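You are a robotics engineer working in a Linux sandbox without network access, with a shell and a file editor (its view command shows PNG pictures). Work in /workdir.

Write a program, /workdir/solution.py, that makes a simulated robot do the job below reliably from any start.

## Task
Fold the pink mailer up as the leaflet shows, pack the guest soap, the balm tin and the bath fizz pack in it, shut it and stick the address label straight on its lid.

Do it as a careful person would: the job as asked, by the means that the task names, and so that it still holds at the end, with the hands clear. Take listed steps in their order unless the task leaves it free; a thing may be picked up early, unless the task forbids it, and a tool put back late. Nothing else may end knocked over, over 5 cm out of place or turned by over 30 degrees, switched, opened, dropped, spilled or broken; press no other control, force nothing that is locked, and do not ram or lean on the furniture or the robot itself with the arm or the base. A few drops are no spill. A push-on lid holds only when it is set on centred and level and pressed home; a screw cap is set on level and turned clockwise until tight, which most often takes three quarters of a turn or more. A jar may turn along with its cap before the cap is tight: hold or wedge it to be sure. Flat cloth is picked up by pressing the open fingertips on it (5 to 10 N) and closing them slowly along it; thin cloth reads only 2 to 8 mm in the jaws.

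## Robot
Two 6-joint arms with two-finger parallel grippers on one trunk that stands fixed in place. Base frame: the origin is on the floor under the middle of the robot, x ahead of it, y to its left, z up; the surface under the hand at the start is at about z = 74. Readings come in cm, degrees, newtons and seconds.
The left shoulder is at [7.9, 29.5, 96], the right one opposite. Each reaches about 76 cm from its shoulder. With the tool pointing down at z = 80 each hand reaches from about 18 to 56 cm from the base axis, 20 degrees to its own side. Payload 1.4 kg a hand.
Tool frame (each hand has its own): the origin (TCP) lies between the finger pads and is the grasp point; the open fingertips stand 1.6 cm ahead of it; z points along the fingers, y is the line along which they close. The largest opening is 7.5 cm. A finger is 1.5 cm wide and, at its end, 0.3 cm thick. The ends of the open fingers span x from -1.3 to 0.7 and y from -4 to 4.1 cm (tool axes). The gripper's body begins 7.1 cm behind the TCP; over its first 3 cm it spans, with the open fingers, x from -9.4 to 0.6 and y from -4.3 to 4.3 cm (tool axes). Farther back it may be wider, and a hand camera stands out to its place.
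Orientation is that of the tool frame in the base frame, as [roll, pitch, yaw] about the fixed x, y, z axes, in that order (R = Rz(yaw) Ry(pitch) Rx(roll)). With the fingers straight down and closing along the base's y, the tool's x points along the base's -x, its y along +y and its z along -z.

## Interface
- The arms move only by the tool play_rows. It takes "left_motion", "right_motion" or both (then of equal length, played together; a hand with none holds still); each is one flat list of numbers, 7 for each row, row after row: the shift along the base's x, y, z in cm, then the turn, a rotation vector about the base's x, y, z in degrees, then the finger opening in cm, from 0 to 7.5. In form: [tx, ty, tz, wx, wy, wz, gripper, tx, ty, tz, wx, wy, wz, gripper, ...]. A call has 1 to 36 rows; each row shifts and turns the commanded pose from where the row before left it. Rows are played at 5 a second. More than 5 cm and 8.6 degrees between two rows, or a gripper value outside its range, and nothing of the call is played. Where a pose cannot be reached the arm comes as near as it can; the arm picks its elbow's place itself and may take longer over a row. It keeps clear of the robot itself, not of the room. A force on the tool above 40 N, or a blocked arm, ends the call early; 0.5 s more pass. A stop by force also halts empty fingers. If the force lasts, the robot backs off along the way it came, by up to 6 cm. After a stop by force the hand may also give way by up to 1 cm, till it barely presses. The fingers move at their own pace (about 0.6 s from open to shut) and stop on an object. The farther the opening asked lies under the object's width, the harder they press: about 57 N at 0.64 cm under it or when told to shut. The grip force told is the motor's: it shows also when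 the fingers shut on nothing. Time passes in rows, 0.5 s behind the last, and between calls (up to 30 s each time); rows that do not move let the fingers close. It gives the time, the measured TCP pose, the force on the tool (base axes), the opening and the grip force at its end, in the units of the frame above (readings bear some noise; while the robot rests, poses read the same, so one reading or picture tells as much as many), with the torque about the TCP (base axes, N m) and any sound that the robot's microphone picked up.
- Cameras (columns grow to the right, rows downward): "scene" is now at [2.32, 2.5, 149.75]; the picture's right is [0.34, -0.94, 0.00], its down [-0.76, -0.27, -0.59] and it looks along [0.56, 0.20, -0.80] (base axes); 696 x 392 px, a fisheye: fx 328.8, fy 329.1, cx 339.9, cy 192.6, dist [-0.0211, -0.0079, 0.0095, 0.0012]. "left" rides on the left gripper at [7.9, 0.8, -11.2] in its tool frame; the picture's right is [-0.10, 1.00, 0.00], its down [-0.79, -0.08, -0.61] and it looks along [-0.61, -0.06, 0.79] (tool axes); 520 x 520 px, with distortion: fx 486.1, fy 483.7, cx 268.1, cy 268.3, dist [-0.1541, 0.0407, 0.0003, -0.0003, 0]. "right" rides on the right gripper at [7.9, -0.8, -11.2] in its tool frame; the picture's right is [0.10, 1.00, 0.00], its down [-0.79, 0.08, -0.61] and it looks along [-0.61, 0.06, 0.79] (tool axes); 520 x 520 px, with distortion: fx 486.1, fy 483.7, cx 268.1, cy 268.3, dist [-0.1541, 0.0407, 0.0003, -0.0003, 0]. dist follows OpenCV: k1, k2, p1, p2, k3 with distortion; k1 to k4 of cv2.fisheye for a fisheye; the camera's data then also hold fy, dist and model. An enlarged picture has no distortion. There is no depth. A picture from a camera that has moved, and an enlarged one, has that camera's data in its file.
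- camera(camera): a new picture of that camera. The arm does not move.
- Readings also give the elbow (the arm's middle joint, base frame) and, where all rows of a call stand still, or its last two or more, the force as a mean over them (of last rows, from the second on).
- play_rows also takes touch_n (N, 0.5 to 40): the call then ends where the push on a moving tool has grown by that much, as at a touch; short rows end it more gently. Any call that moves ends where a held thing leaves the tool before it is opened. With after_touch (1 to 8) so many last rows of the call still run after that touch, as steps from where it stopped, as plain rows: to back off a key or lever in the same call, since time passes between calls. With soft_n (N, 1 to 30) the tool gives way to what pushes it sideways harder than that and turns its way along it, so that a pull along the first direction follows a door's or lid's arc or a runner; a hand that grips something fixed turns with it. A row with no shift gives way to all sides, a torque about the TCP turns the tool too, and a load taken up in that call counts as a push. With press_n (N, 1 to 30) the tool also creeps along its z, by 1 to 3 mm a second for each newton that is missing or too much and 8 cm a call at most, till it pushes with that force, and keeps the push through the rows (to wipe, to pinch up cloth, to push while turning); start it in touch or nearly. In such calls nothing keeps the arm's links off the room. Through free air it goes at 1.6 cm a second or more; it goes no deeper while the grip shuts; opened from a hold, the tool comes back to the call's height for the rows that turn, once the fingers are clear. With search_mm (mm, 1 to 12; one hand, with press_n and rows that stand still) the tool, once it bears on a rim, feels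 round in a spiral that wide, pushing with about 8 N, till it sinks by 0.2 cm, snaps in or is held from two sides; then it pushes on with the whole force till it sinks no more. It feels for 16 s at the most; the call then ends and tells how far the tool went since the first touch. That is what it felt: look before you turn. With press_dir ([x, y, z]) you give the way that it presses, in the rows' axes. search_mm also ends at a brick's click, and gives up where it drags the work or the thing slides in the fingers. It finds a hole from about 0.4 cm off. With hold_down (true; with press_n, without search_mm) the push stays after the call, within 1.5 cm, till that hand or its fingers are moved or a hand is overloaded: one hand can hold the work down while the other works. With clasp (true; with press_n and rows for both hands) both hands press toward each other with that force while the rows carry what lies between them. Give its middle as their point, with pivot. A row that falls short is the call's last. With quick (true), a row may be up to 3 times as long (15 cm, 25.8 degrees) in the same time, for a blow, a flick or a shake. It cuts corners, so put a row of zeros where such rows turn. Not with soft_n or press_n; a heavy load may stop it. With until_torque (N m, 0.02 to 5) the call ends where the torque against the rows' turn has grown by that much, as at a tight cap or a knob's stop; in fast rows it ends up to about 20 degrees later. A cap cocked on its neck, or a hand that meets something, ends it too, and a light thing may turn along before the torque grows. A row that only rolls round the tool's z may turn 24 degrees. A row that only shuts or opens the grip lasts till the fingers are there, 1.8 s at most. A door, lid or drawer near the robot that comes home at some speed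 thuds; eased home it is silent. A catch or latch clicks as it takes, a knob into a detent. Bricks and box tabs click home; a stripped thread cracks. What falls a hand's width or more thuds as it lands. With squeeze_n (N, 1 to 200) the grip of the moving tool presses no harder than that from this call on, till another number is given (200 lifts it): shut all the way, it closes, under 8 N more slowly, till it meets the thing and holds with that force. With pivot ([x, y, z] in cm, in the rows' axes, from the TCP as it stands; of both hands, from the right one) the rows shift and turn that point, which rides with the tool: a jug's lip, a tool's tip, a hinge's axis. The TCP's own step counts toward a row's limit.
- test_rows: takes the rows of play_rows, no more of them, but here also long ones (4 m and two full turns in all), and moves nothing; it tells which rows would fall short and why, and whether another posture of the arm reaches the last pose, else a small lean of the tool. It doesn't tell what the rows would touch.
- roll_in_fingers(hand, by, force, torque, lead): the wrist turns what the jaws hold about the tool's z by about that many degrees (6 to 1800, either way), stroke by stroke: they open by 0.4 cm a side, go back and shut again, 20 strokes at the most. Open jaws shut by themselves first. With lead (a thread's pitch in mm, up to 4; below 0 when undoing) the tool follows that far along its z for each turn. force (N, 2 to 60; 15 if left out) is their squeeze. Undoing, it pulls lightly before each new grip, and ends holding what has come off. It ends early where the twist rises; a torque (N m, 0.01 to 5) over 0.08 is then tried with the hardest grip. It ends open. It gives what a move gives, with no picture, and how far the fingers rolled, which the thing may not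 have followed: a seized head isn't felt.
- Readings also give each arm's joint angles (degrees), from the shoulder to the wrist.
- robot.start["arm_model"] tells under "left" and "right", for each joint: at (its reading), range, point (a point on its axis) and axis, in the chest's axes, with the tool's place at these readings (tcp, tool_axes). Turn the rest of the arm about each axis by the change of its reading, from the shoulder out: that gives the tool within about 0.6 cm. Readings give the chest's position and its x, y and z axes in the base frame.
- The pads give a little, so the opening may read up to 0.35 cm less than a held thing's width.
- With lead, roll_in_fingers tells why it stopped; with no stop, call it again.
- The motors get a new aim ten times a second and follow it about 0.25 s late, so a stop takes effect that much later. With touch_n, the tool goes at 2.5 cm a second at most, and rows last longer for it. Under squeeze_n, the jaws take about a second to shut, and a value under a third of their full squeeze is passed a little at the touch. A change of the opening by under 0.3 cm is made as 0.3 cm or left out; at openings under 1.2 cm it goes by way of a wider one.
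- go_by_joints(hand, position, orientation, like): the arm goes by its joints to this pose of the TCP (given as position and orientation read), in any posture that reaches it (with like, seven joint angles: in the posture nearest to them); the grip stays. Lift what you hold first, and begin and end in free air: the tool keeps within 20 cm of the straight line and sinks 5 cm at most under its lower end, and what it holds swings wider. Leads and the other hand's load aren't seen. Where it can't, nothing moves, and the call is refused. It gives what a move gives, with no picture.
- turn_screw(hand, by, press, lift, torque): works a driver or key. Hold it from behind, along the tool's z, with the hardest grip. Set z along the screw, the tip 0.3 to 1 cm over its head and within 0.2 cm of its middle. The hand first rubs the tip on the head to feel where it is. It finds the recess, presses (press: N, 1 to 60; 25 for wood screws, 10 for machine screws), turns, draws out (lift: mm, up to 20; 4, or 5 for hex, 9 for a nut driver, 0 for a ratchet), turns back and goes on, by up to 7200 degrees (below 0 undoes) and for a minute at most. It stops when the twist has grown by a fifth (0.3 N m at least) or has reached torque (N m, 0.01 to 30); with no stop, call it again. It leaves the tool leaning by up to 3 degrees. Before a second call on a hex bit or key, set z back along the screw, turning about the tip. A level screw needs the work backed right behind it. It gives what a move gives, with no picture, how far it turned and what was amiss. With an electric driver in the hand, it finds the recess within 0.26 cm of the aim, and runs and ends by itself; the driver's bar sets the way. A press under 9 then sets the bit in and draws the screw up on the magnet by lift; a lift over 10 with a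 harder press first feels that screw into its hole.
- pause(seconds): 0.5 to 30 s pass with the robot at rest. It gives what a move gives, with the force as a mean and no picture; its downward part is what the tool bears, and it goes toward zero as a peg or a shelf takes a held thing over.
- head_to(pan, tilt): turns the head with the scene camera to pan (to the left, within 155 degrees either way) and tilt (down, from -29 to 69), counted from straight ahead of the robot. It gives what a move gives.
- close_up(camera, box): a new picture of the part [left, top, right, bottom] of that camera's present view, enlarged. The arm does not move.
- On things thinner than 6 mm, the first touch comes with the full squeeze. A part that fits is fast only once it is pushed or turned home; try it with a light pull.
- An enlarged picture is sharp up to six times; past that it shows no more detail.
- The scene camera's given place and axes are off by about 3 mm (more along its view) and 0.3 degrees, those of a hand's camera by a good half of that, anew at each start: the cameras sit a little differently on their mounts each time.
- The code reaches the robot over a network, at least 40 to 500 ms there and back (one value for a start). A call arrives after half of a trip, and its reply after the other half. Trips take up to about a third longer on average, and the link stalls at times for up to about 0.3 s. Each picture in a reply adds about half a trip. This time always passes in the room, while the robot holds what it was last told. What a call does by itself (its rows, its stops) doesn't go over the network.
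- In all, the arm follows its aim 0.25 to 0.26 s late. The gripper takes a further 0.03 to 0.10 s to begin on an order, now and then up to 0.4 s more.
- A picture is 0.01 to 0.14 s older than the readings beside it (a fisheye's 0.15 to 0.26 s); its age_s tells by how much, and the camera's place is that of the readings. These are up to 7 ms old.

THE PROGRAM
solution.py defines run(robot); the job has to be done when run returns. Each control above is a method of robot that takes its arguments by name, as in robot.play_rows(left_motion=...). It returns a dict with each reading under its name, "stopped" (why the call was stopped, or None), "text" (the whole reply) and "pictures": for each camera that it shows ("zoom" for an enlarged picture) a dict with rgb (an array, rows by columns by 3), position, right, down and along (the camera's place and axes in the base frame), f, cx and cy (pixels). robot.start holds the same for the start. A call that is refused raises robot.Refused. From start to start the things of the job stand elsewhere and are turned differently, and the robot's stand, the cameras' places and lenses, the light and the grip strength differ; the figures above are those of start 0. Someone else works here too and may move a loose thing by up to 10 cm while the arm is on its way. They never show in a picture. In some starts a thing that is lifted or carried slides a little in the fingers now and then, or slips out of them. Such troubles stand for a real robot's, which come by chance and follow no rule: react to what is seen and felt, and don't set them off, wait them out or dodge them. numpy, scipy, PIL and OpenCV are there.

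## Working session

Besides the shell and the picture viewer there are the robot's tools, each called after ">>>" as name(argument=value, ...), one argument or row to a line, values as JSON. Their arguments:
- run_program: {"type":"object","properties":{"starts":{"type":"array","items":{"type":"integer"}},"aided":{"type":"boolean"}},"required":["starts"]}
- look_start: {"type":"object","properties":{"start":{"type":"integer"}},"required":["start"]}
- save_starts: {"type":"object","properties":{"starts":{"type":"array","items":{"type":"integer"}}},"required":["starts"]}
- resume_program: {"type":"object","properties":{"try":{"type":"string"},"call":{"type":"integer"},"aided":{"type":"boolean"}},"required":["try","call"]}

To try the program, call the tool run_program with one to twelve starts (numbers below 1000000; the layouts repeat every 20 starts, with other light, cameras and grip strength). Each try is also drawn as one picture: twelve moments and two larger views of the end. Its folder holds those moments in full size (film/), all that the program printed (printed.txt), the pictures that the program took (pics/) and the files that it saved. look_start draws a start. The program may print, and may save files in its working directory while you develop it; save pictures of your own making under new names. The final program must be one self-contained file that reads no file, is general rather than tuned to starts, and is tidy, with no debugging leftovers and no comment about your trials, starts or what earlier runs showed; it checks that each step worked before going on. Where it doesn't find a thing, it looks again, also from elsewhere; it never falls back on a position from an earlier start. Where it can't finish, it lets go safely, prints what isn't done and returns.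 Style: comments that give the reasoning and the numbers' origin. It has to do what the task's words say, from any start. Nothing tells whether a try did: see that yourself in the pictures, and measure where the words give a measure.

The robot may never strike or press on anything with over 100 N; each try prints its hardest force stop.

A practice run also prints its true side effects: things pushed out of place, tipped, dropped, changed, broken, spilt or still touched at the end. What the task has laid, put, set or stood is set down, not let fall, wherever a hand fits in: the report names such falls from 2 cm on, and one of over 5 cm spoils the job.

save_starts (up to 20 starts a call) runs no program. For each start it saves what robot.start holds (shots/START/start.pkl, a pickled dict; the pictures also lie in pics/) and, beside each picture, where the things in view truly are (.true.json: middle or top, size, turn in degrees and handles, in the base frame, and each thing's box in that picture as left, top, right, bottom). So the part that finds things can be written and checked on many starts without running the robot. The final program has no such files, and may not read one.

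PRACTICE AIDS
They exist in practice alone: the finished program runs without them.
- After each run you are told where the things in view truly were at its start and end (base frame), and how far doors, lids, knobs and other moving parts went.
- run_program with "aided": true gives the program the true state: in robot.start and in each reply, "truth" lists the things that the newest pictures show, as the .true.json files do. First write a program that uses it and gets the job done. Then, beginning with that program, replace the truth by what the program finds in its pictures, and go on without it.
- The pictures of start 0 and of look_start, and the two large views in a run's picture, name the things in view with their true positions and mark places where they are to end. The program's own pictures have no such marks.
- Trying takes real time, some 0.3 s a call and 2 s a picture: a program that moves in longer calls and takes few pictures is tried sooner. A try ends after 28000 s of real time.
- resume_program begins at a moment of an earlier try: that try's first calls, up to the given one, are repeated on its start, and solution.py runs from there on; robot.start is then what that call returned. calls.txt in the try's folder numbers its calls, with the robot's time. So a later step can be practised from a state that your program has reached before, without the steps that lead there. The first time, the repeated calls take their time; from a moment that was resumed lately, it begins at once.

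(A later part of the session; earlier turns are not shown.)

View /workdir/pics/starts0.png

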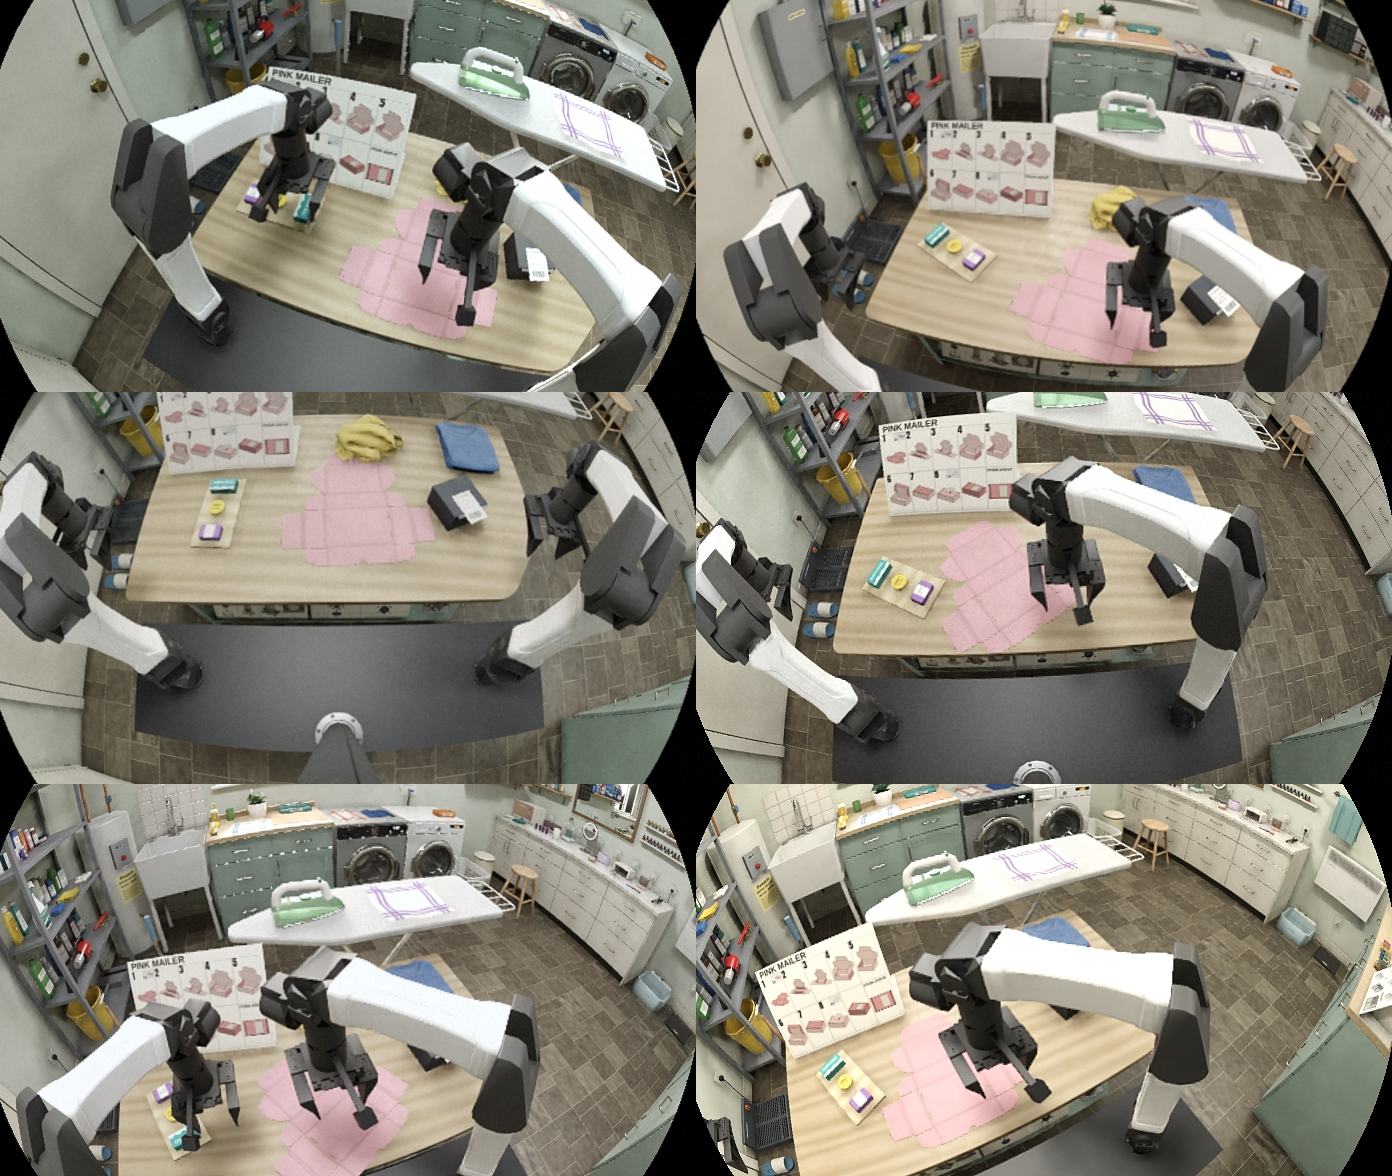

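View /workdir/pics/starts6.png

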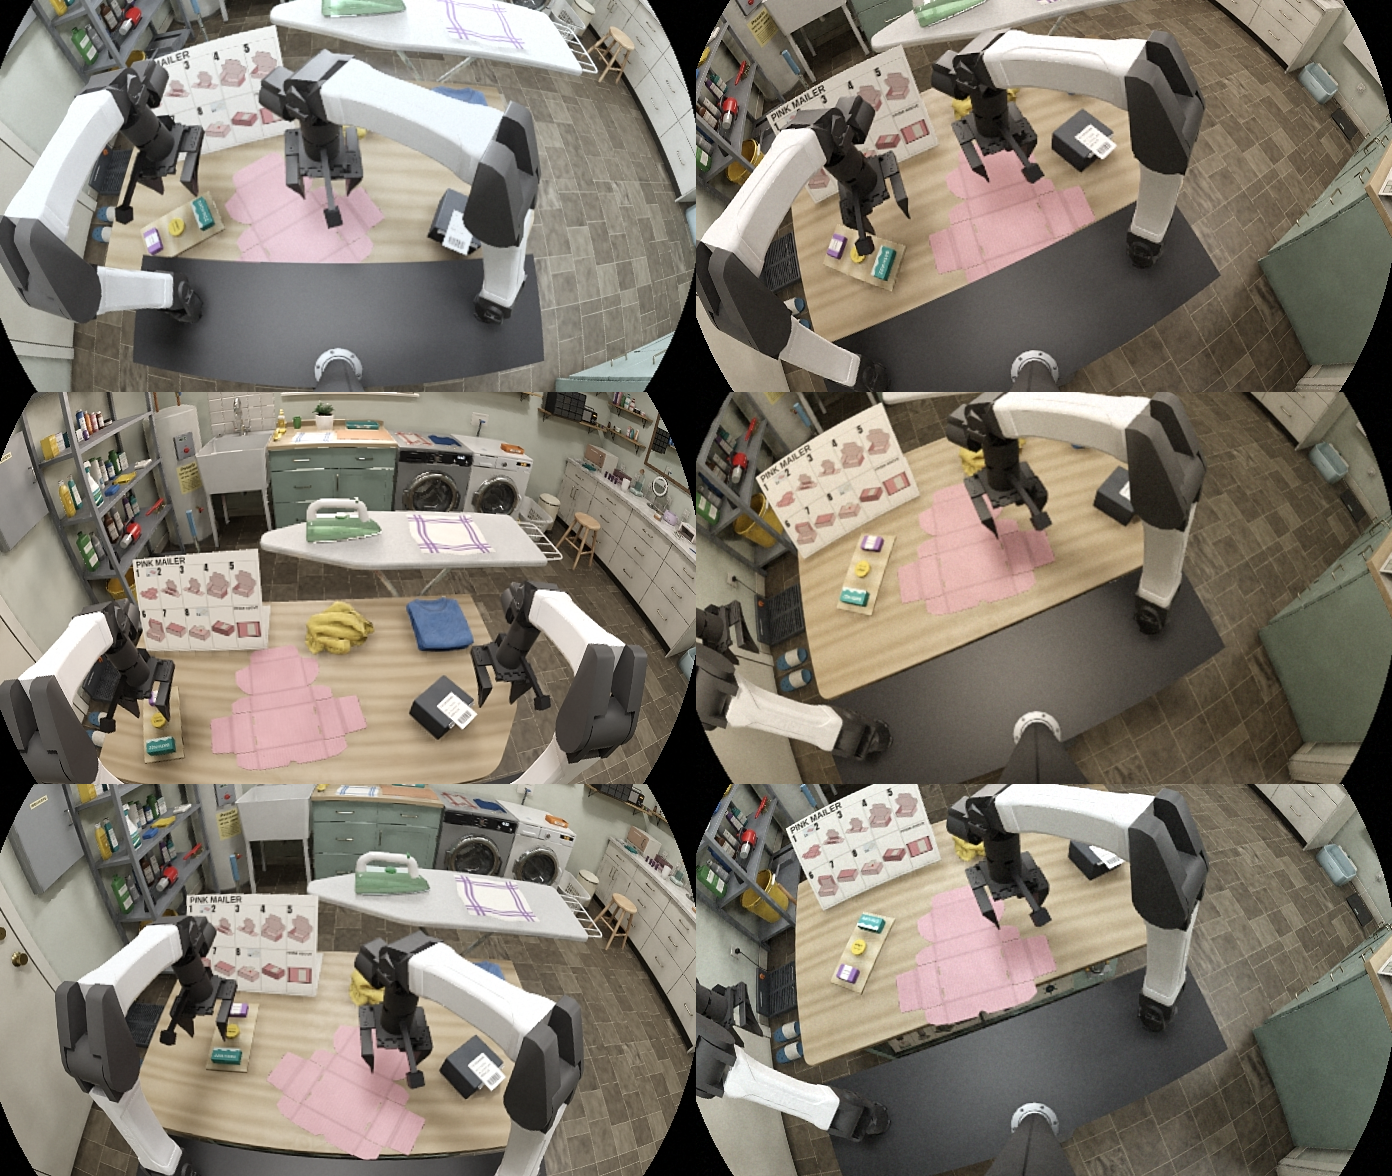

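View /workdir/pics/starts12.png

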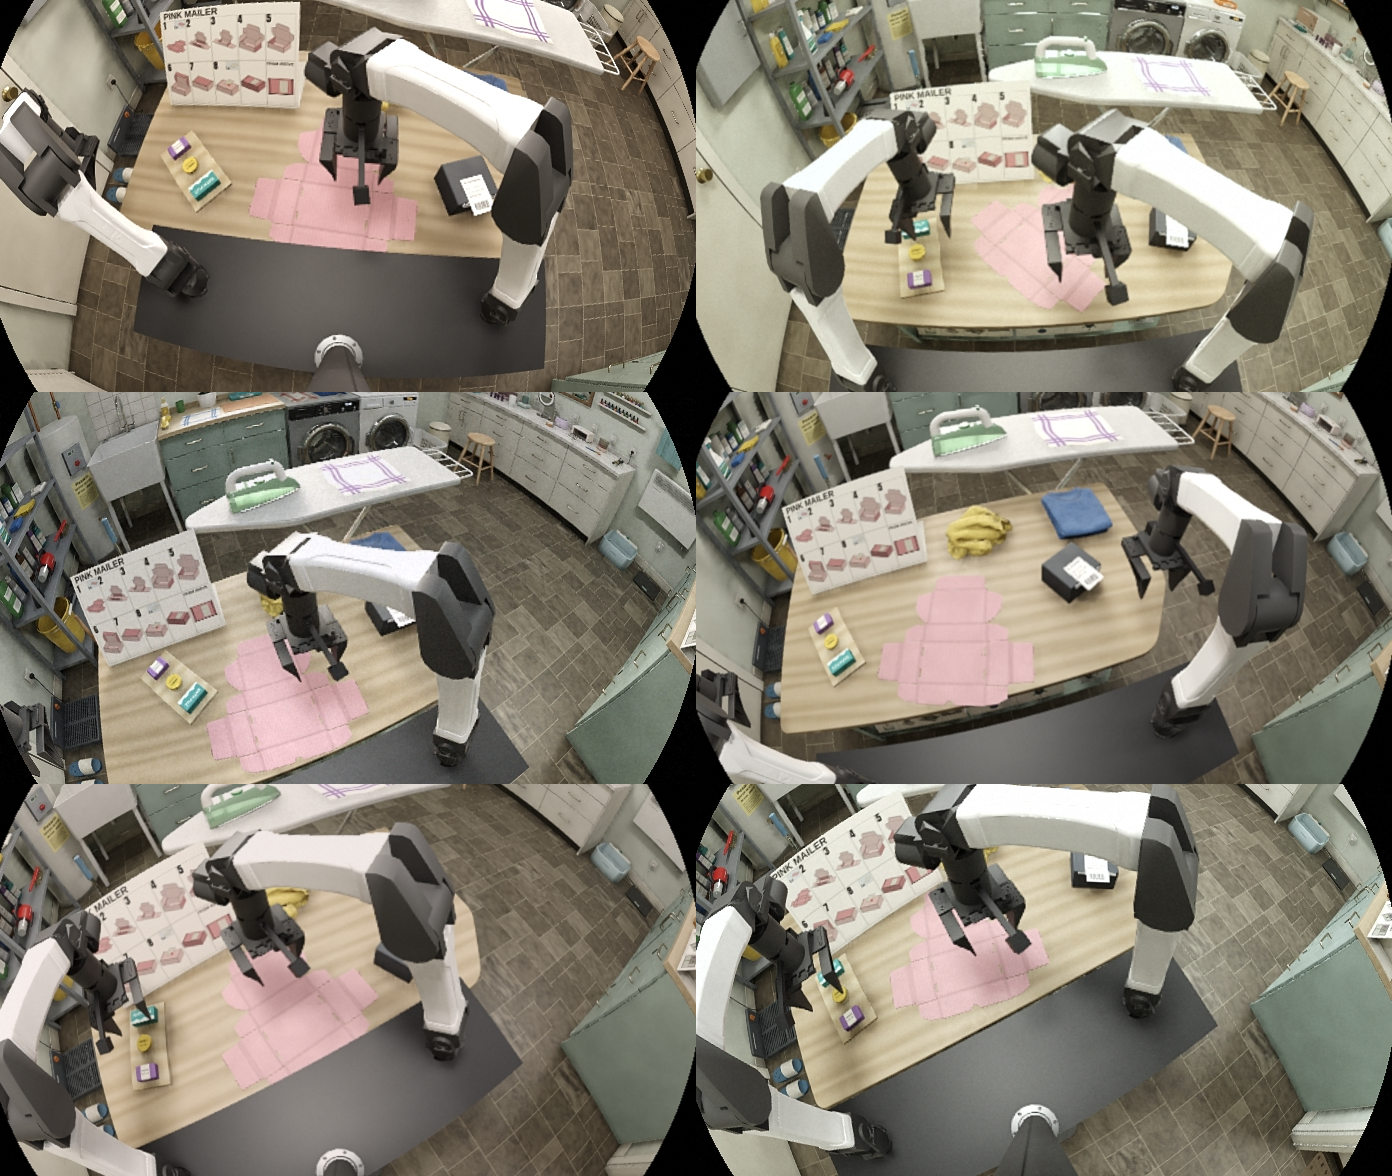

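```bash
cd /workdir; cat > solution.py <<'EOF'
import numpy as np, json
def run(robot):
    print(robot.start.get('truth'))
    r=robot.head_to(pan=25,tilt=42)
    print(r['text'], r.keys(), r['pictures'].keys())
    r=robot.camera(camera='scene')
    print(r['text'])
    for box in ([255,110,425,260],[265,130,345,190],[335,130,415,190],[265,180,345,240],[335,180,415,240]):
        r=robot.close_up(camera='scene',box=box)
        print(r['text'])
        z=r['pictures']['zoom']; print({k:(v if k!='rgb' else v.shape) for k,v in z.items()})
    r=robot.head_to(pan=-8,tilt=58)
    r=robot.close_up(camera='scene',box=[240,100,440,280])
    print(json.dumps(r['truth']))
    r=robot.head_to(pan=-34,tilt=50)
    r=robot.close_up(camera='scene',box=[290,145,390,245])
EOF
```

```text
(no output)
```

>>> run_program(
  starts=[2],
  aided=true,
)

```text
start 2: the program ran to its end; ended at 9 s after 11 calls; force stops 0; side effects: none; picture: runs/002_start2/film.png
truly, at the start (base frame, cm): pink mailer middle [45.6, -5.5, 74.2], turned -87.0 degrees; guest soap middle [43.8, 33.9, 75.9], turned -94.0 degrees; pink mailer inside top [46.0, -5.5, 74.3], turned -87.0 degrees; balm tin middle [51.6, 33.3, 75.8], turned -94.0 degrees; bath fizz pack middle [59.4, 32.7, 76.0], turned -94.0 degrees; address label middle [48.0, -34.3, 81.5], turned -65.0 degrees; label feeder middle [51.4, -32.7, 77.7], turned -65.0 degrees; pink mailer right inner wall middle [46.6, -22.9, 74.2], turned to -0.0 degrees (shut 90.0, open 0.0); pink mailer right front ear middle [38.1, -16.9, 74.2], turned to 0.0 degrees (shut 90.0, open 0.0); pink mailer right wall top middle [46.5, -20.0, 74.2], turned to -0.0 degrees (shut 90.0, open 0.0); pink mailer right outer wall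 middle [46.3, -17.0, 74.2], turned to 0.0 degrees (shut 90.0, open 0.0); gift board middle [51.6, 33.3, 74.4], turned -94.0 degrees; pink mailer right back ear middle [54.4, -16.0, 74.2], turned to -0.0 degrees (shut 90.0, open 0.0); pink mailer front wall middle [37.3, -6.0, 74.2], turned to 0.1 degrees (shut 90.0, open 0.0)
truly, at the end (base frame, cm): pink mailer middle [45.6, -5.5, 74.2], turned -87.0 degrees; guest soap middle [43.8, 33.9, 75.9], turned -94.0 degrees; pink mailer inside top [46.0, -5.5, 74.3], turned -87.0 degrees; balm tin middle [51.6, 33.3, 75.8], turned -94.0 degrees; bath fizz pack middle [59.4, 32.7, 76.0], turned -94.0 degrees; address label middle [48.0, -34.3, 81.5], turned -65.0 degrees; label feeder middle [51.4, -32.7, 77.7], turned -65.0 degrees; pink mailer right inner wall middle [46.6, -22.9, 74.2], turned to -0.0 degrees (shut 90.0, open 0.0); pink mailer right front ear middle [38.1, -16.9, 74.2], turned to 0.0 degrees (shut 90.0, open 0.0); pink mailer right wall top middle [46.5, -20.0, 74.2], turned to -0.0 degrees (shut 90.0, open 0.0); pink mailer right outer wall middle [46.3, -17.0, 74.2], turned to 0.0 degrees (shut 90.0, open 0.0); gift board middle [51.6, 33.3, 74.4], turned -94.0 degrees; pink mailer right back ear middle [54.4, -16.0, 74.2], turned to -0.0 degrees (shut 90.0, open 0.0); pink mailer front wall middle [37.3, -6.0, 74.2], turned to 0.1 degrees (shut 90.0, open 0.0)
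truly, parts that move: pink mailer right inner wall turns from 90 (shut) to 0 (open) degrees: -0 at the start, -0 to -0 on the way, -0 at the end; pink mailer right front ear turns from 90 (shut) to 0 (open) degrees: 0 at the start, 0 to 0 on the way, 0 at the end; pink mailer right wall top turns from 90 (shut) to 0 (open) degrees: -0 at the start, -0 to -0 on the way, -0 at the end; pink mailer right outer wall turns from 90 (shut) to 0 (open) degrees: 0 at the start, 0 to 0 on the way, 0 at the end; pink mailer right back ear turns from 90 (shut) to 0 (open) degrees: -0 at the start, -0 to -0 on the way, -0 at the end; pink mailer front wall turns from 90 (shut) to 0 (open) degrees: 0.1 at the start, 0.1 to 0.1 on the way, 0.1 at the end
tion': array([  2.98,   3.54, 151.34]), 'right': array([ 0.4235, -0.9059,  0.    ]), 'down': array([-0.6058, -0.2832, -0.7436]), 'along': array([ 0.6736,  0.3149, -0.6687]), 'f': 2596.4, 'cx': 63.1, 'cy': 206.3, 'age_s': 0.233, 'rgb': (696, 696, 3)}
[{"name": "pink mailer", "centre": [45.6, -5.5, 74.2], "size": [17.6, 11.3, 0.3], "yaw": -87.0, "tilt": 0, "foot_top_z": [74.0, 74.3]}, {"name": "guest soap", "centre": [43.8, 33.9, 75.9], "size": [6.2, 4.0, 2.2], "yaw": -94.0, "tilt": 0, "foot_top_z": [74.8, 77.0]}, {"name": "pink mailer inside", "top": [46.0, -5.5, 74.3], "size": [13.2, 8.6], "yaw": -87.0}, {"name": "balm tin", "centre": [51.6, 33.3, 75.8], "size": [4.7, 4.7, 2.1], "yaw": -94.0, "tilt": 0, "foot_top_z": [74.8, 76.9]}, {"name": "bath fizz pack", "centre": [59.4, 32.7, 76.0], "size": [7.8, 3.8, 2.4], "yaw": -94.0, "tilt": 0, "foot_top_z": [74.8, 77.2]}, {"name": "address label", "centre": [48.0, -34.3, 81.5], "size": [6.0, 9.0, 0.0], "yaw": -65.0, "tilt": 0, "foot_top_z": [81.4, 81.6]}, {"name": "label feeder", "centre":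 [51.4, -32.7, 77.7], "size": [12.0, 11.8, 7.5], "yaw": -65.0, "tilt": 0, "foot_top_z": [74.0, 81.5]}, {"name": "pink mailer right inner wall", "centre": [46.6, -22.9, 74.2], "handles": [[46.7, -24.7, 74.2]], "moves": "turns", "axis": [-1.0, -0.06, 0.0], "pivot": [46.5, -20.3, 74.2], "now": -0.0, "shut_open": [90.0, 0.0]}, {"name": "pink mailer right front ear", "centre": [38.1, -16.9, 74.2], "handles": [[38.6, -18.9, 74.2]], "moves": "turns", "axis": [-1.0, -0.06, 0.0], "pivot": [37.7, -14.5, 74.2], "now": 0.0, "shut_open": [90.0, 0.0]}, {"name": "pink mailer right wall top", "centre": [46.5, -20.0, 74.2], "moves": "turns", "axis": [-1.0, -0.06, 0.0], "pivot": [46.4, -19.6, 74.2], "now": -0.0, "shut_open": [90.0, 0.0]}, {"name": "pink mailer right outer wall", "centre": [46.3, -17.0, 74.2], "moves": "turns", "axis": [-1.0, -0.06, 0.0], "pivot": [46.1, -14.3, 74.2], "now": 0.0, "shut_open": [90.0, 0.0]}, {"name": "gift board", "centre": [51.6, 33.3, 74.4], "size": [12.0, 23.0, 0.8], "yaw": -94.0, "tilt": 0, "foot_top_z": [74.0, 74.8]}, {"name": "pink mailer right back ear", "centre": [54.4, -16.0, 74.2], "handles": [[54.1, -18.0, 74.2]], "moves": "turns", "axis": [-1.0, -0.06, -0.01], "pivot": [54.5, -13.5, 74.2], "now": -0.0, "shut_open": [90.0, 0.0]}, {"name": "pink mailer front wall", "centre": [37.3, -6.0, 74.2], "moves": "turns", "axis": [-0.06, 1.0, 0.0], "pivot": [40.0, -5.8, 74.1], "now": 0.1, "shut_open": [90.0, 0.0]}]
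```

```bash
cd /workdir; ls -R runs/002_start2; cat runs/002_start2/calls.txt; head -c 5000 runs/002_start2/printed.txt | tail -c 2000
```

```text
runs/002_start2:
calls.txt
film
film.png
pics
printed.txt
solution.py

runs/002_start2/film:
00_0s.png
01_0s.png
02_2s.png
03_2s.png
04_2s.png
05_2s.png
06_8s.png
07_8s.png
08_8s.png
09_8s.png
10_9s.png
11_9s.png

runs/002_start2/pics:
000_left.json
000_left.png
000_right.json
000_right.png
000_scene.json
000_scene.png
002_scene.json
002_scene.png
003_zoom.json
003_zoom.png
004_zoom.json
004_zoom.png
005_zoom.json
005_zoom.png
006_zoom.json
006_zoom.png
007_zoom.json
007_zoom.png
009_zoom.json
009_zoom.png
012_zoom.json
012_zoom.png
1 1.5 s head_to
2 1.8 s camera
3 2.4 s close_up
4 2.8 s close_up
5 3.3 s close_up
6 3.8 s close_up
7 4.2 s close_up
8 6.1 s head_to
9 6.3 s close_up
10 8.2 s head_to
11 8.4 s close_up
, 'time', 'left_position', 'left_orientation', 'left_wrist_force', 'left_wrist_torque', 'left_width', 'left_gripper_force', 'left_joint angles', 'left_elbow', 'right_position', 'right_orientation', 'right_wrist_force', 'right_wrist_torque', 'right_width', 'right_gripper_force', 'right_joint angles', 'right_elbow', 'chest position', 'chest axes', 'head pan, tilt', 'truth', 'pictures']) dict_keys([])
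taken
3.90 times; it has an f, cx and cy of its own
{'position': array([  2.98,   3.54, 151.34]), 'right': array([ 0.4235, -0.9059,  0.    ]), 'down': array([-0.6058, -0.2832, -0.7436]), 'along': array([ 0.6736,  0.3149, -0.6687]), 'f': 1283.2, 'cx': 347.3, 'cy': 380.0, 'age_s': 0.223, 'rgb': (696, 696, 3)}
7.90 times; it has an f, cx and cy of its own
{'position': array([  2.98,   3.54, 151.34]), 'right': array([ 0.4235, -0.9059,  0.    ]), 'down': array([-0.6058, -0.2832, -0.7436]), 'along': array([ 0.6736,  0.3149, -0.6687]), 'f': 2596.4, 'cx': 632.6, 'cy': 613.5, 'age_s': 0.224, 'rgb': (696, 696, 3)}
7.90 times; it has an f, cx and cy of its own
{'position': array([  2.98,   3.54, 151.34]), 'right': array([ 0.4235, -0.9059,  0.    ]), 'down': array([-0.6058, -0.2832, -0.7436]), 'along': array([ 0.6736,  0.3149, -0.6687]), 'f': 2596.4, 'cx': 61.3, 'cy': 613.5, 'age_s': 0.223, 'rgb': (696, 696, 3)}
7.90 times; it has an f, cx and cy of its own
{'position': array([  2.98,   3.54, 151.34]), 'right': array([ 0.4235, -0.9059,  0.    ]), 'down': array([-0.6058, -0.2832, -0.7436]), 'along': array([ 0.6736,  0.3149, -0.6687]), 'f': 2596.4, 'cx': 630.9, 'cy': 206.3, 'age_s': 0.214, 'rgb': (696, 696, 3)}
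7.90 times; it has an f, cx and cy of its own
{'position': array([  2.98,   3.54, 151.34]), 'right': array([ 0.4235, -0.9059,  0.    ]), 'down': array([-0.6058, -0.2832, -0.7436]), 'along': array([ 0.6736,  0.3149, -0.6687]), 'f': 2596.4, 'cx': 63.1, 'cy': 206.3, 'age_s': 0.233, 'rgb': (696, 696, 3)}
[{"name": "pink mailer", "centre": [45.6, -5.5, 74.2], "size": [17.6, 11.3, 0.3
```

View /workdir/runs/002_start2/pics/003_zoom.png

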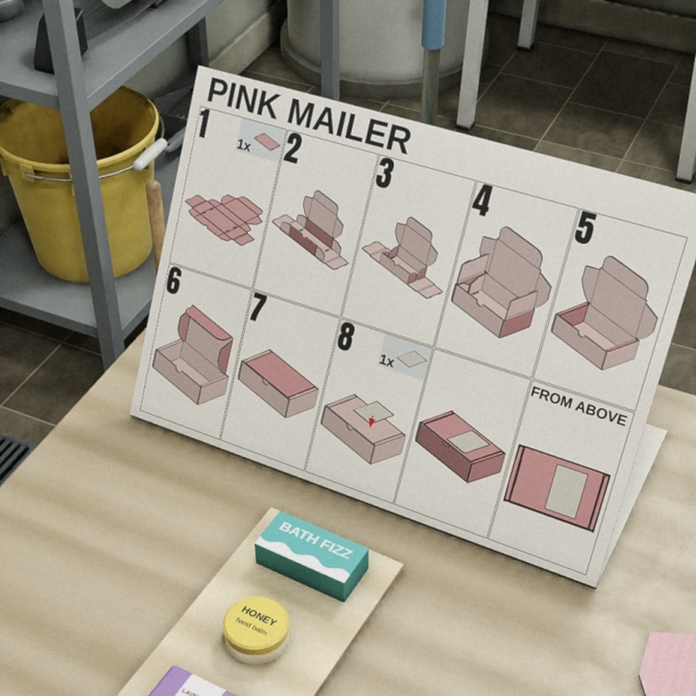

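```bash
cd /workdir; cat > mont.py <<'EOF'
import sys
from PIL import Image, ImageDraw
def mont(files,out,cols=2,w=None):
    ims=[Image.open(f).convert('RGB') for f in files]
    if w: ims=[i.resize((w,int(i.height*w/i.width)),Image.LANCZOS) for i in ims]
    W=max(i.width for i in ims);H=max(i.height for i in ims)
    rows=(len(ims)+cols-1)//cols
    M=Image.new('RGB',(W*cols,H*rows))
    for k,(i,f) in enumerate(zip(ims,files)):
        ImageDraw.Draw(i).text((3,3),f.split('/')[-1],fill=(255,255,0))
        M.paste(i,(W*(k%cols),H*(k//cols)))
    M.save(out)
if __name__=='__main__':
    mont(sys.argv[4:],sys.argv[1],int(sys.argv[2]),int(sys.argv[3]) or None)
EOF
python3 mont.py pics/m.png 2 0 runs/002_start2/pics/00[4567]_zoom.png
```

```text
(no output)
```

View /workdir/pics/m.png

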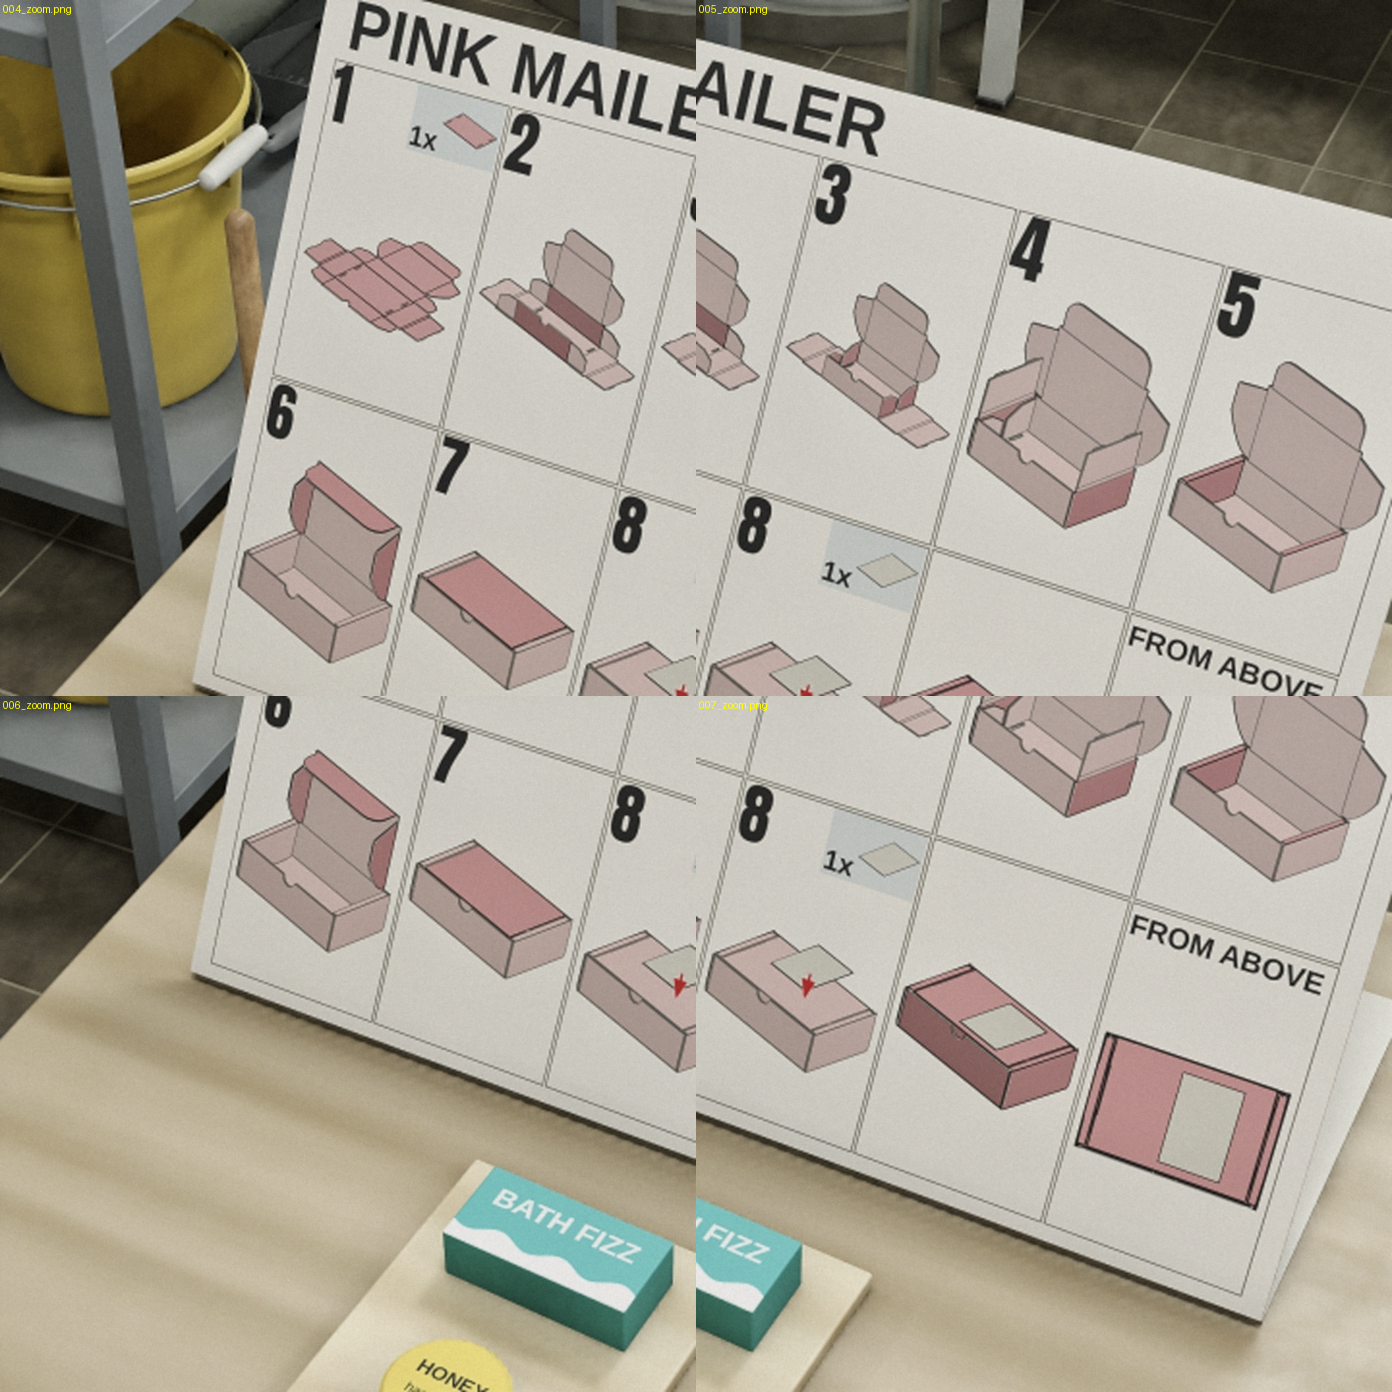

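View /workdir/runs/002_start2/pics/009_zoom.png

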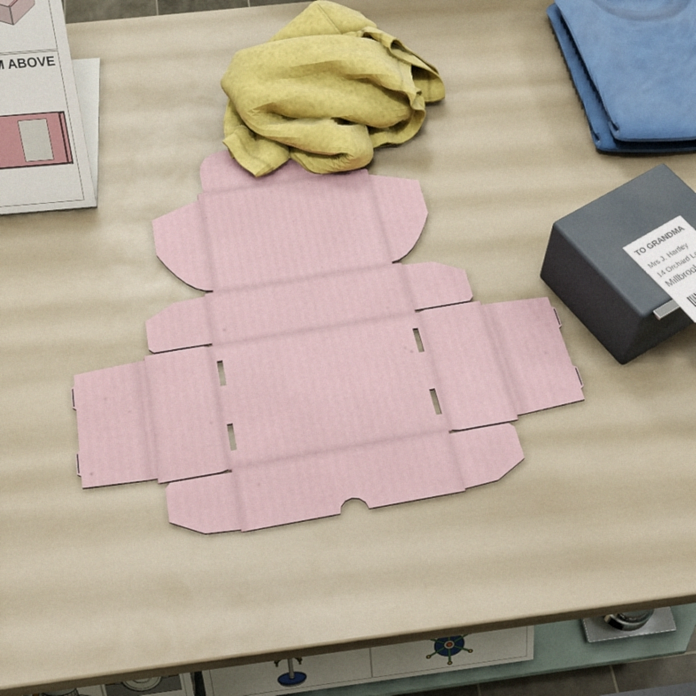

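View /workdir/runs/002_start2/pics/012_zoom.png

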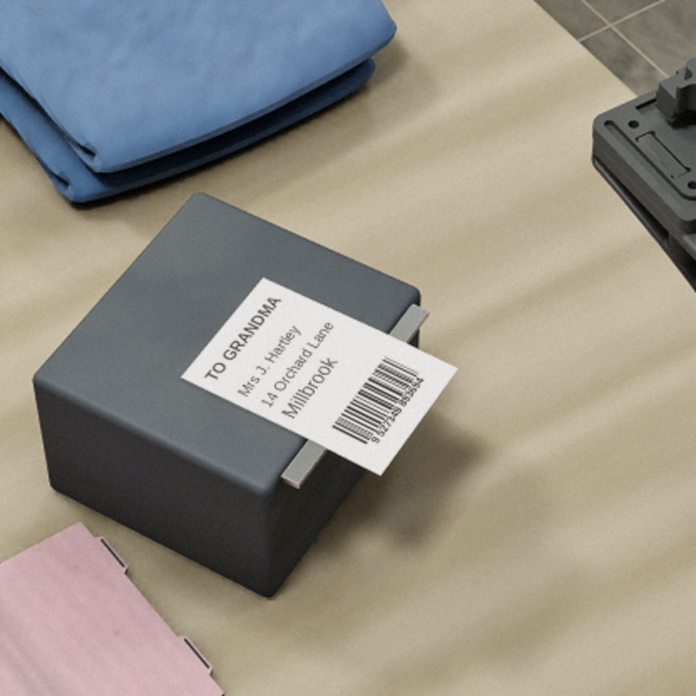

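View /workdir/runs/002_start2/film.png

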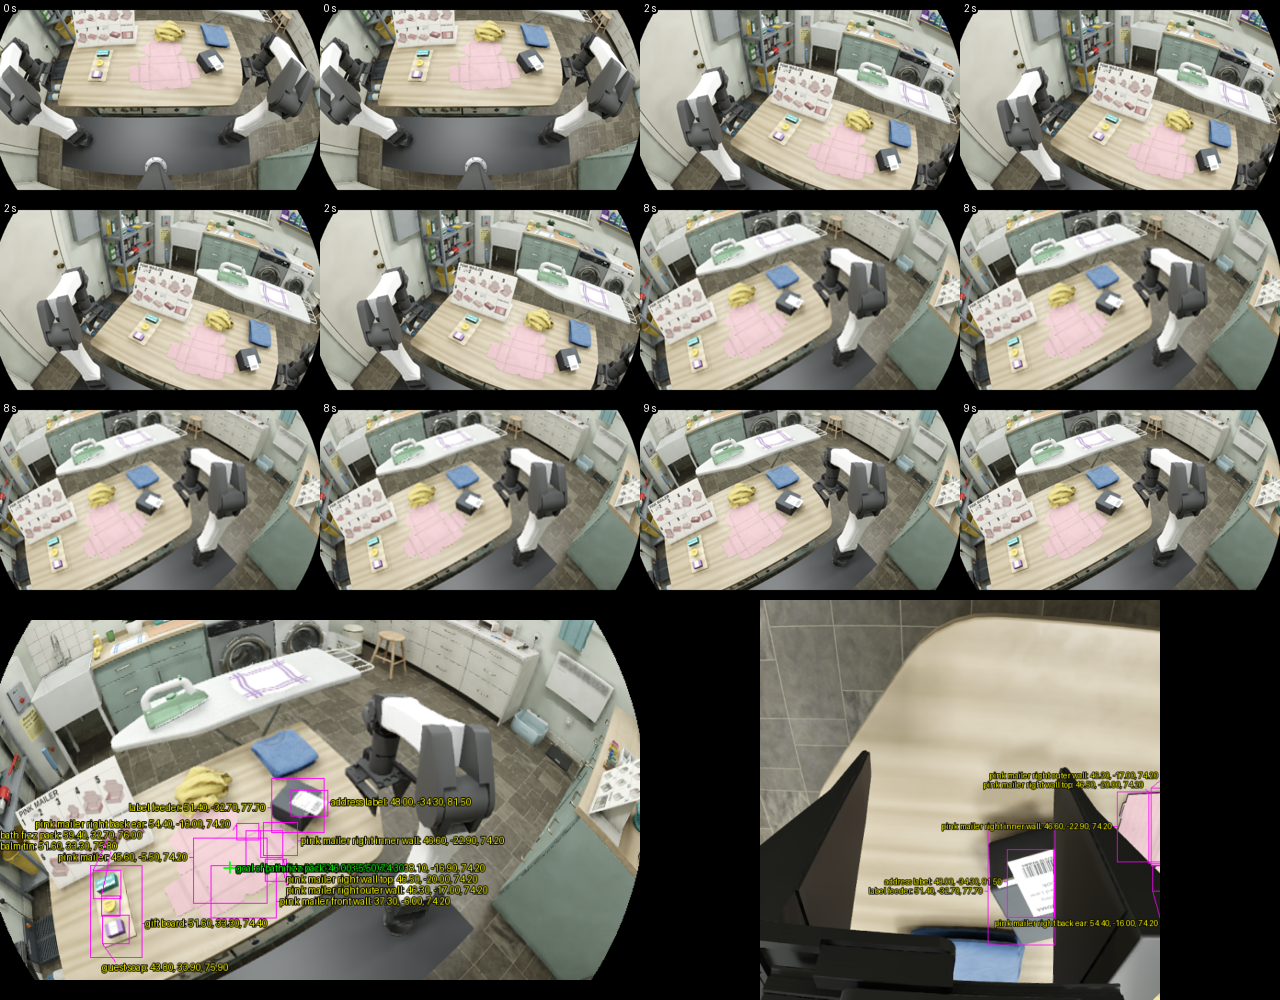

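```bash
cd /workdir; pip list 2>/dev/null | head -40; python3 -c "
import pickle,json,collections
import numpy as np, cv2
from PIL import Image
acc=collections.defaultdict(list)
for s in range(20):
    T={}
    for c in ['scene','left','right']:
        for t in json.load(open(f'shots/{s}/pics/000_{c}.true.json'))['things']: T[t['name']]=t
    m=T['pink mailer']; a=np.radians(m['yaw']+90); R=np.array([[np.cos(a),-np.sin(a),0],[np.sin(a),np.cos(a),0],[0,0,1]]); c=np.array(m['centre']); c[2]=74
    for n,t in T.items():
        if 'moves' in t:
            acc[n].append(np.r_[R.T@(np.array(t['centre'])-c),R.T@(np.array(t['pivot'])-c),R.T@np.array(t['axis']),R.T@(np.array(t.get('handles',[c])[0])-c),t['shut_open'],t['now']])
np.set_printoptions(precision=2,suppress=True,linewidth=200)
for n,v in sorted(acc.items()): print(n[12:].ljust(18),len(v),np.mean(v,0))
im=np.array(Image.open('runs/002_start2/pics/009_zoom.png').convert('RGB')); J=json.load(open('runs/002_start2/pics/009_zoom.json')); print(J)
a=np.radians(3.3); R=np.array([[np.cos(a),-np.sin(a),0],[np.sin(a),np.cos(a),0],[0,0,1]])
S=25
u=30-np.arange(45*S)/S; v=23-np.arange(46*S)/S
V,U=np.meshgrid(v,u)
P=np.stack([U,V,0*U+.3],-1)@R.T+[45.6,-5.5,74]-J['position']
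z=P@J['along']; x=P@J['right']/z*J['f']+J['cx']; y=P@J['down']/z*J['f']+J['cy']
o=cv2.remap(im,x.astype('f4'),y.astype('f4'),cv2.INTER_CUBIC)
for k in range(-20,31,5):
    cv2.putText(o,str(k),(0,int((30-k)*S)),0,.5,(0,0,255)); cv2.putText(o,str(k),(int((23-k)*S),12),0,.5,(0,0,255))
    for j in range(-20,21,5): cv2.drawMarker(o,(int((23-j)*S),int((30-k)*S)),(0,0,255),0,7)
Image.fromarray(o).save('pics/ortho.png')
"
```

```text
back wall          15 [ 8.32  0.    0.1   5.66  0.    0.1   0.   -1.    0.    0.    0.    0.   90.    0.    0.  ]
front wall         18 [-8.26 -0.02  0.11 -5.64 -0.01  0.1  -0.    1.    0.    0.    0.    0.   90.    0.    0.01]
left back ear      6 [ 8.14 10.97  0.1   8.35  8.48  0.1   1.    0.    0.    7.75 12.95  0.1  90.    0.    0.  ]
left front ear     10 [-8.15 10.98  0.1  -8.35  8.48  0.1   1.   -0.    0.   -7.75 12.93  0.1  90.    0.    0.  ]
left inner wall    10 [-0.01 17.39  0.1   0.01 14.82  0.1   1.   -0.    0.    0.02 19.23  0.1  90.    0.    0.  ]
left lid wing      4 [16.53  9.58  0.1  16.26  7.7   0.1   1.    0.    0.   17.77 11.29  0.1  90.    0.    0.  ]
left outer wall    15 [ 0.   11.52  0.1   0.01  8.83  0.1   1.    0.    0.    0.    0.    0.   90.    0.    0.  ]
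left wall top      11 [-0.02 14.49  0.1  -0.01 14.12  0.1   1.    0.    0.    0.    0.    0.   90.    0.    0.  ]
lid                6 [16.46  0.02  0.1  10.96  0.04  0.1   0.   -1.    0.    0.    0.    0.   90.    0.    0.  ]
right back ear     13 [  8.19 -10.97   0.11   8.39  -8.48   0.11  -1.     0.    -0.     7.79 -12.94   0.11  90.     0.     0.  ]
right front ear    17 [ -8.16 -10.97   0.11  -8.37  -8.49   0.11  -1.     0.     0.    -7.75 -12.95   0.11  90.     0.     0.  ]
right inner wall   14 [  0.01 -17.42   0.11   0.01 -14.82   0.11  -1.     0.     0.     0.01 -19.24   0.11  90.     0.     0.  ]
right lid wing     7 [ 16.58  -9.61   0.1   16.28  -7.69   0.1   -1.     0.     0.    17.83 -11.3    0.1   90.     0.     0.  ]
right outer wall   18 [  0.03 -11.5    0.11   0.01  -8.83   0.11  -1.    -0.     0.     0.     0.     0.    90.     0.     0.  ]
right wall top     18 [  0.04 -14.5    0.11   0.01 -14.12   0.11  -1.    -0.     0.     0.     0.     0.    90.     0.     0.  ]
{'position': [2.22, -0.95, 149.19], 'right': [-0.1381, -0.9904, 0.0], 'down': [-0.8403, 0.1172, -0.5294], 'along': [0.5243, -0.0731, -0.8484], 'f': 1073.7, 'cx': 347.6, 'cy': 357.2, 'age_s': 0.232}
```

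View /workdir/pics/ortho.png

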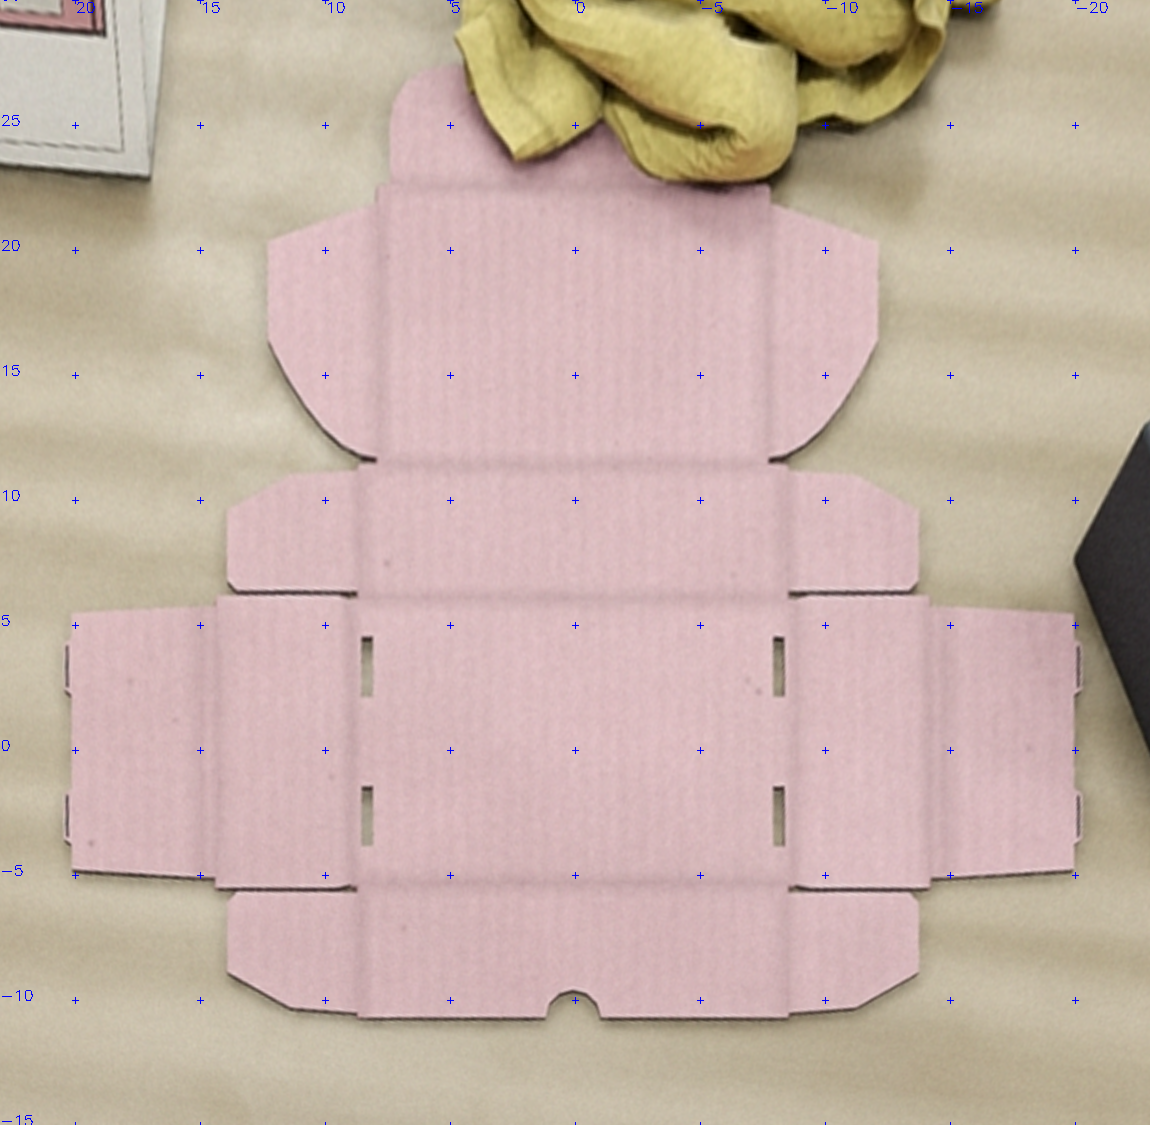

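```bash
cd /workdir; mkdir -p dev; cat > dev/kin0.py <<'EOF'
import pickle, numpy as np
from scipy.spatial.transform import Rotation as Rot
np.set_printoptions(precision=2,suppress=True,linewidth=200)
for s in (0,1,2):
  d=pickle.load(open(f'shots/{s}/start.pkl','rb'))
  for h in ('left','right'):
    m=d['arm_model'][h]
    q=np.array([0,0,0,90,0,90,0.])
    R=np.eye(3);t=np.zeros(3);out=[]
    for i in range(7):
        a=np.array(m['axis'][i]);p=np.array(m['point'][i])
        out.append(np.r_[R@p+t,R@a])
        if not a.any(): continue
        Q=Rot.from_rotvec(a/np.linalg.norm(a)*np.radians(q[i]-m['at'][i])).as_matrix()
        t=R@(p-Q@p)+t;R=R@Q
    if s==0: print(np.array(out))
    print(h,R@m['tcp']+t,(R@np.array(m['tool_axes']).T).ravel())
EOF
python3 dev/kin0.py
cat > solution.py <<'EOF'
import numpy as np, json, time, os
def run(robot):
    print(os.getcwd(), os.listdir('.'))
    def show(r,h='right'):
        print(round(time.time()-t0,1), r['time'], r[h+'_position'], r[h+'_orientation'], r[h+'_wrist_force'], r[h+'_width'], r['stopped'], list(r['pictures']), len(r.get('truth',[])))
    t0=time.time()
    show(robot.start)
    r=robot.play_rows(right_motion=[0,4,0,0,0,0,7.5]*7); show(r); print(r['text'])
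    for i in range(3):
        r=robot.play_rows(right_motion=[0,0,0,0,0,0,7.5]); show(r)
    for i in range(6):
        r=robot.play_rows(right_motion=[0.2,0,0,0,0,0,7.5]); show(r)
    for i in range(6):
        r=robot.play_rows(right_motion=[-0.2,0,0,0,0,0,7.5]); show(r)
    for i in range(6):
        r=robot.play_rows(right_motion=[0,0,0.2,0,0,0,7.5]); show(r)
    for i in range(6):
        r=robot.play_rows(right_motion=[0,0,-0.2,0,0,0,7.5]); show(r)
    for i in range(8):
        r=robot.play_rows(right_motion=[0,-0.2,0,0,0,0,7.5]); show(r)
    r=robot.head_to(pan=-5,tilt=52)
    from scipy.spatial.transform import Rotation as Rot
    def look():
        r=robot.close_up(camera='scene',box=[270,120,410,260])
        print({k:v for k,v in r.items() if k not in('pictures','truth')})
    for roll in (0,90):
        z=np.array([0.05,1,0.]);z/=np.linalg.norm(z); x=np.array([-0.6,0,0.8]); x-=z*(x@z);x/=np.linalg.norm(x)
        R=np.c_[x,np.cross(z,x),z]@Rot.from_euler('z',roll,degrees=True).as_matrix()
        try:
            r=robot.go_by_joints(hand='right',position=[38,3,105],orientation=list(Rot.from_matrix(R).as_euler('xyz',degrees=True))); show(r); print(r['text'])
        except robot.Refused as e: print(e)
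        look()
        robot.camera(camera='right')
        r=robot.play_rows(right_motion=[0,0,0,0,0,0,0]); show(r)
        look()
        robot.camera(camera='right')
        r=robot.play_rows(right_motion=[0,0,0,0,0,0,7.5]); show(r)
EOF
```

```text
[[ 6.   30.   -4.09  0.    0.   -1.  ]
 [ 8.   30.    0.    0.    1.    0.  ]
 [ 8.   30.    0.    0.    0.    0.  ]
 [ 8.   29.99 26.4   0.    1.    0.  ]
 [32.49 29.99 32.4   0.    1.   -0.  ]
 [39.9  30.   36.35 -0.   -0.    1.  ]
 [43.43 29.99 32.41 -1.    0.   -0.  ]]
left [56.53 30.   28.  ] [ 0.  0.  1.  0.  1. -0. -1.  0.  0.]
[[  6.   -30.    -4.09   0.     0.     1.  ]
 [  8.   -30.     0.    -0.     1.     0.  ]
 [  8.   -30.     0.     0.     0.     0.  ]
 [  8.   -30.    26.4   -0.     1.     0.  ]
 [ 32.5  -30.    32.4   -0.     1.     0.  ]
 [ 39.9  -30.    36.35   0.     0.    -1.  ]
 [ 43.43 -30.    32.4    1.    -0.     0.  ]]
right [ 56.53 -30.    28.  ] [-0.  0.  1.  0.  1. -0. -1.  0.  0.]
left [56.53 30.   28.  ] [-0. -0.  1. -0.  1.  0. -1. -0. -0.]
right [ 56.52 -30.01  28.  ] [-0. -0.  1.  0.  1. -0. -1.  0. -0.]
left [56.52 30.   28.  ] [-0.  0.  1. -0.  1. -0. -1.  0. -0.]
right [ 56.53 -30.    28.01] [-0.  0.  1.  0.  1. -0. -1.  0. -0.]
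```

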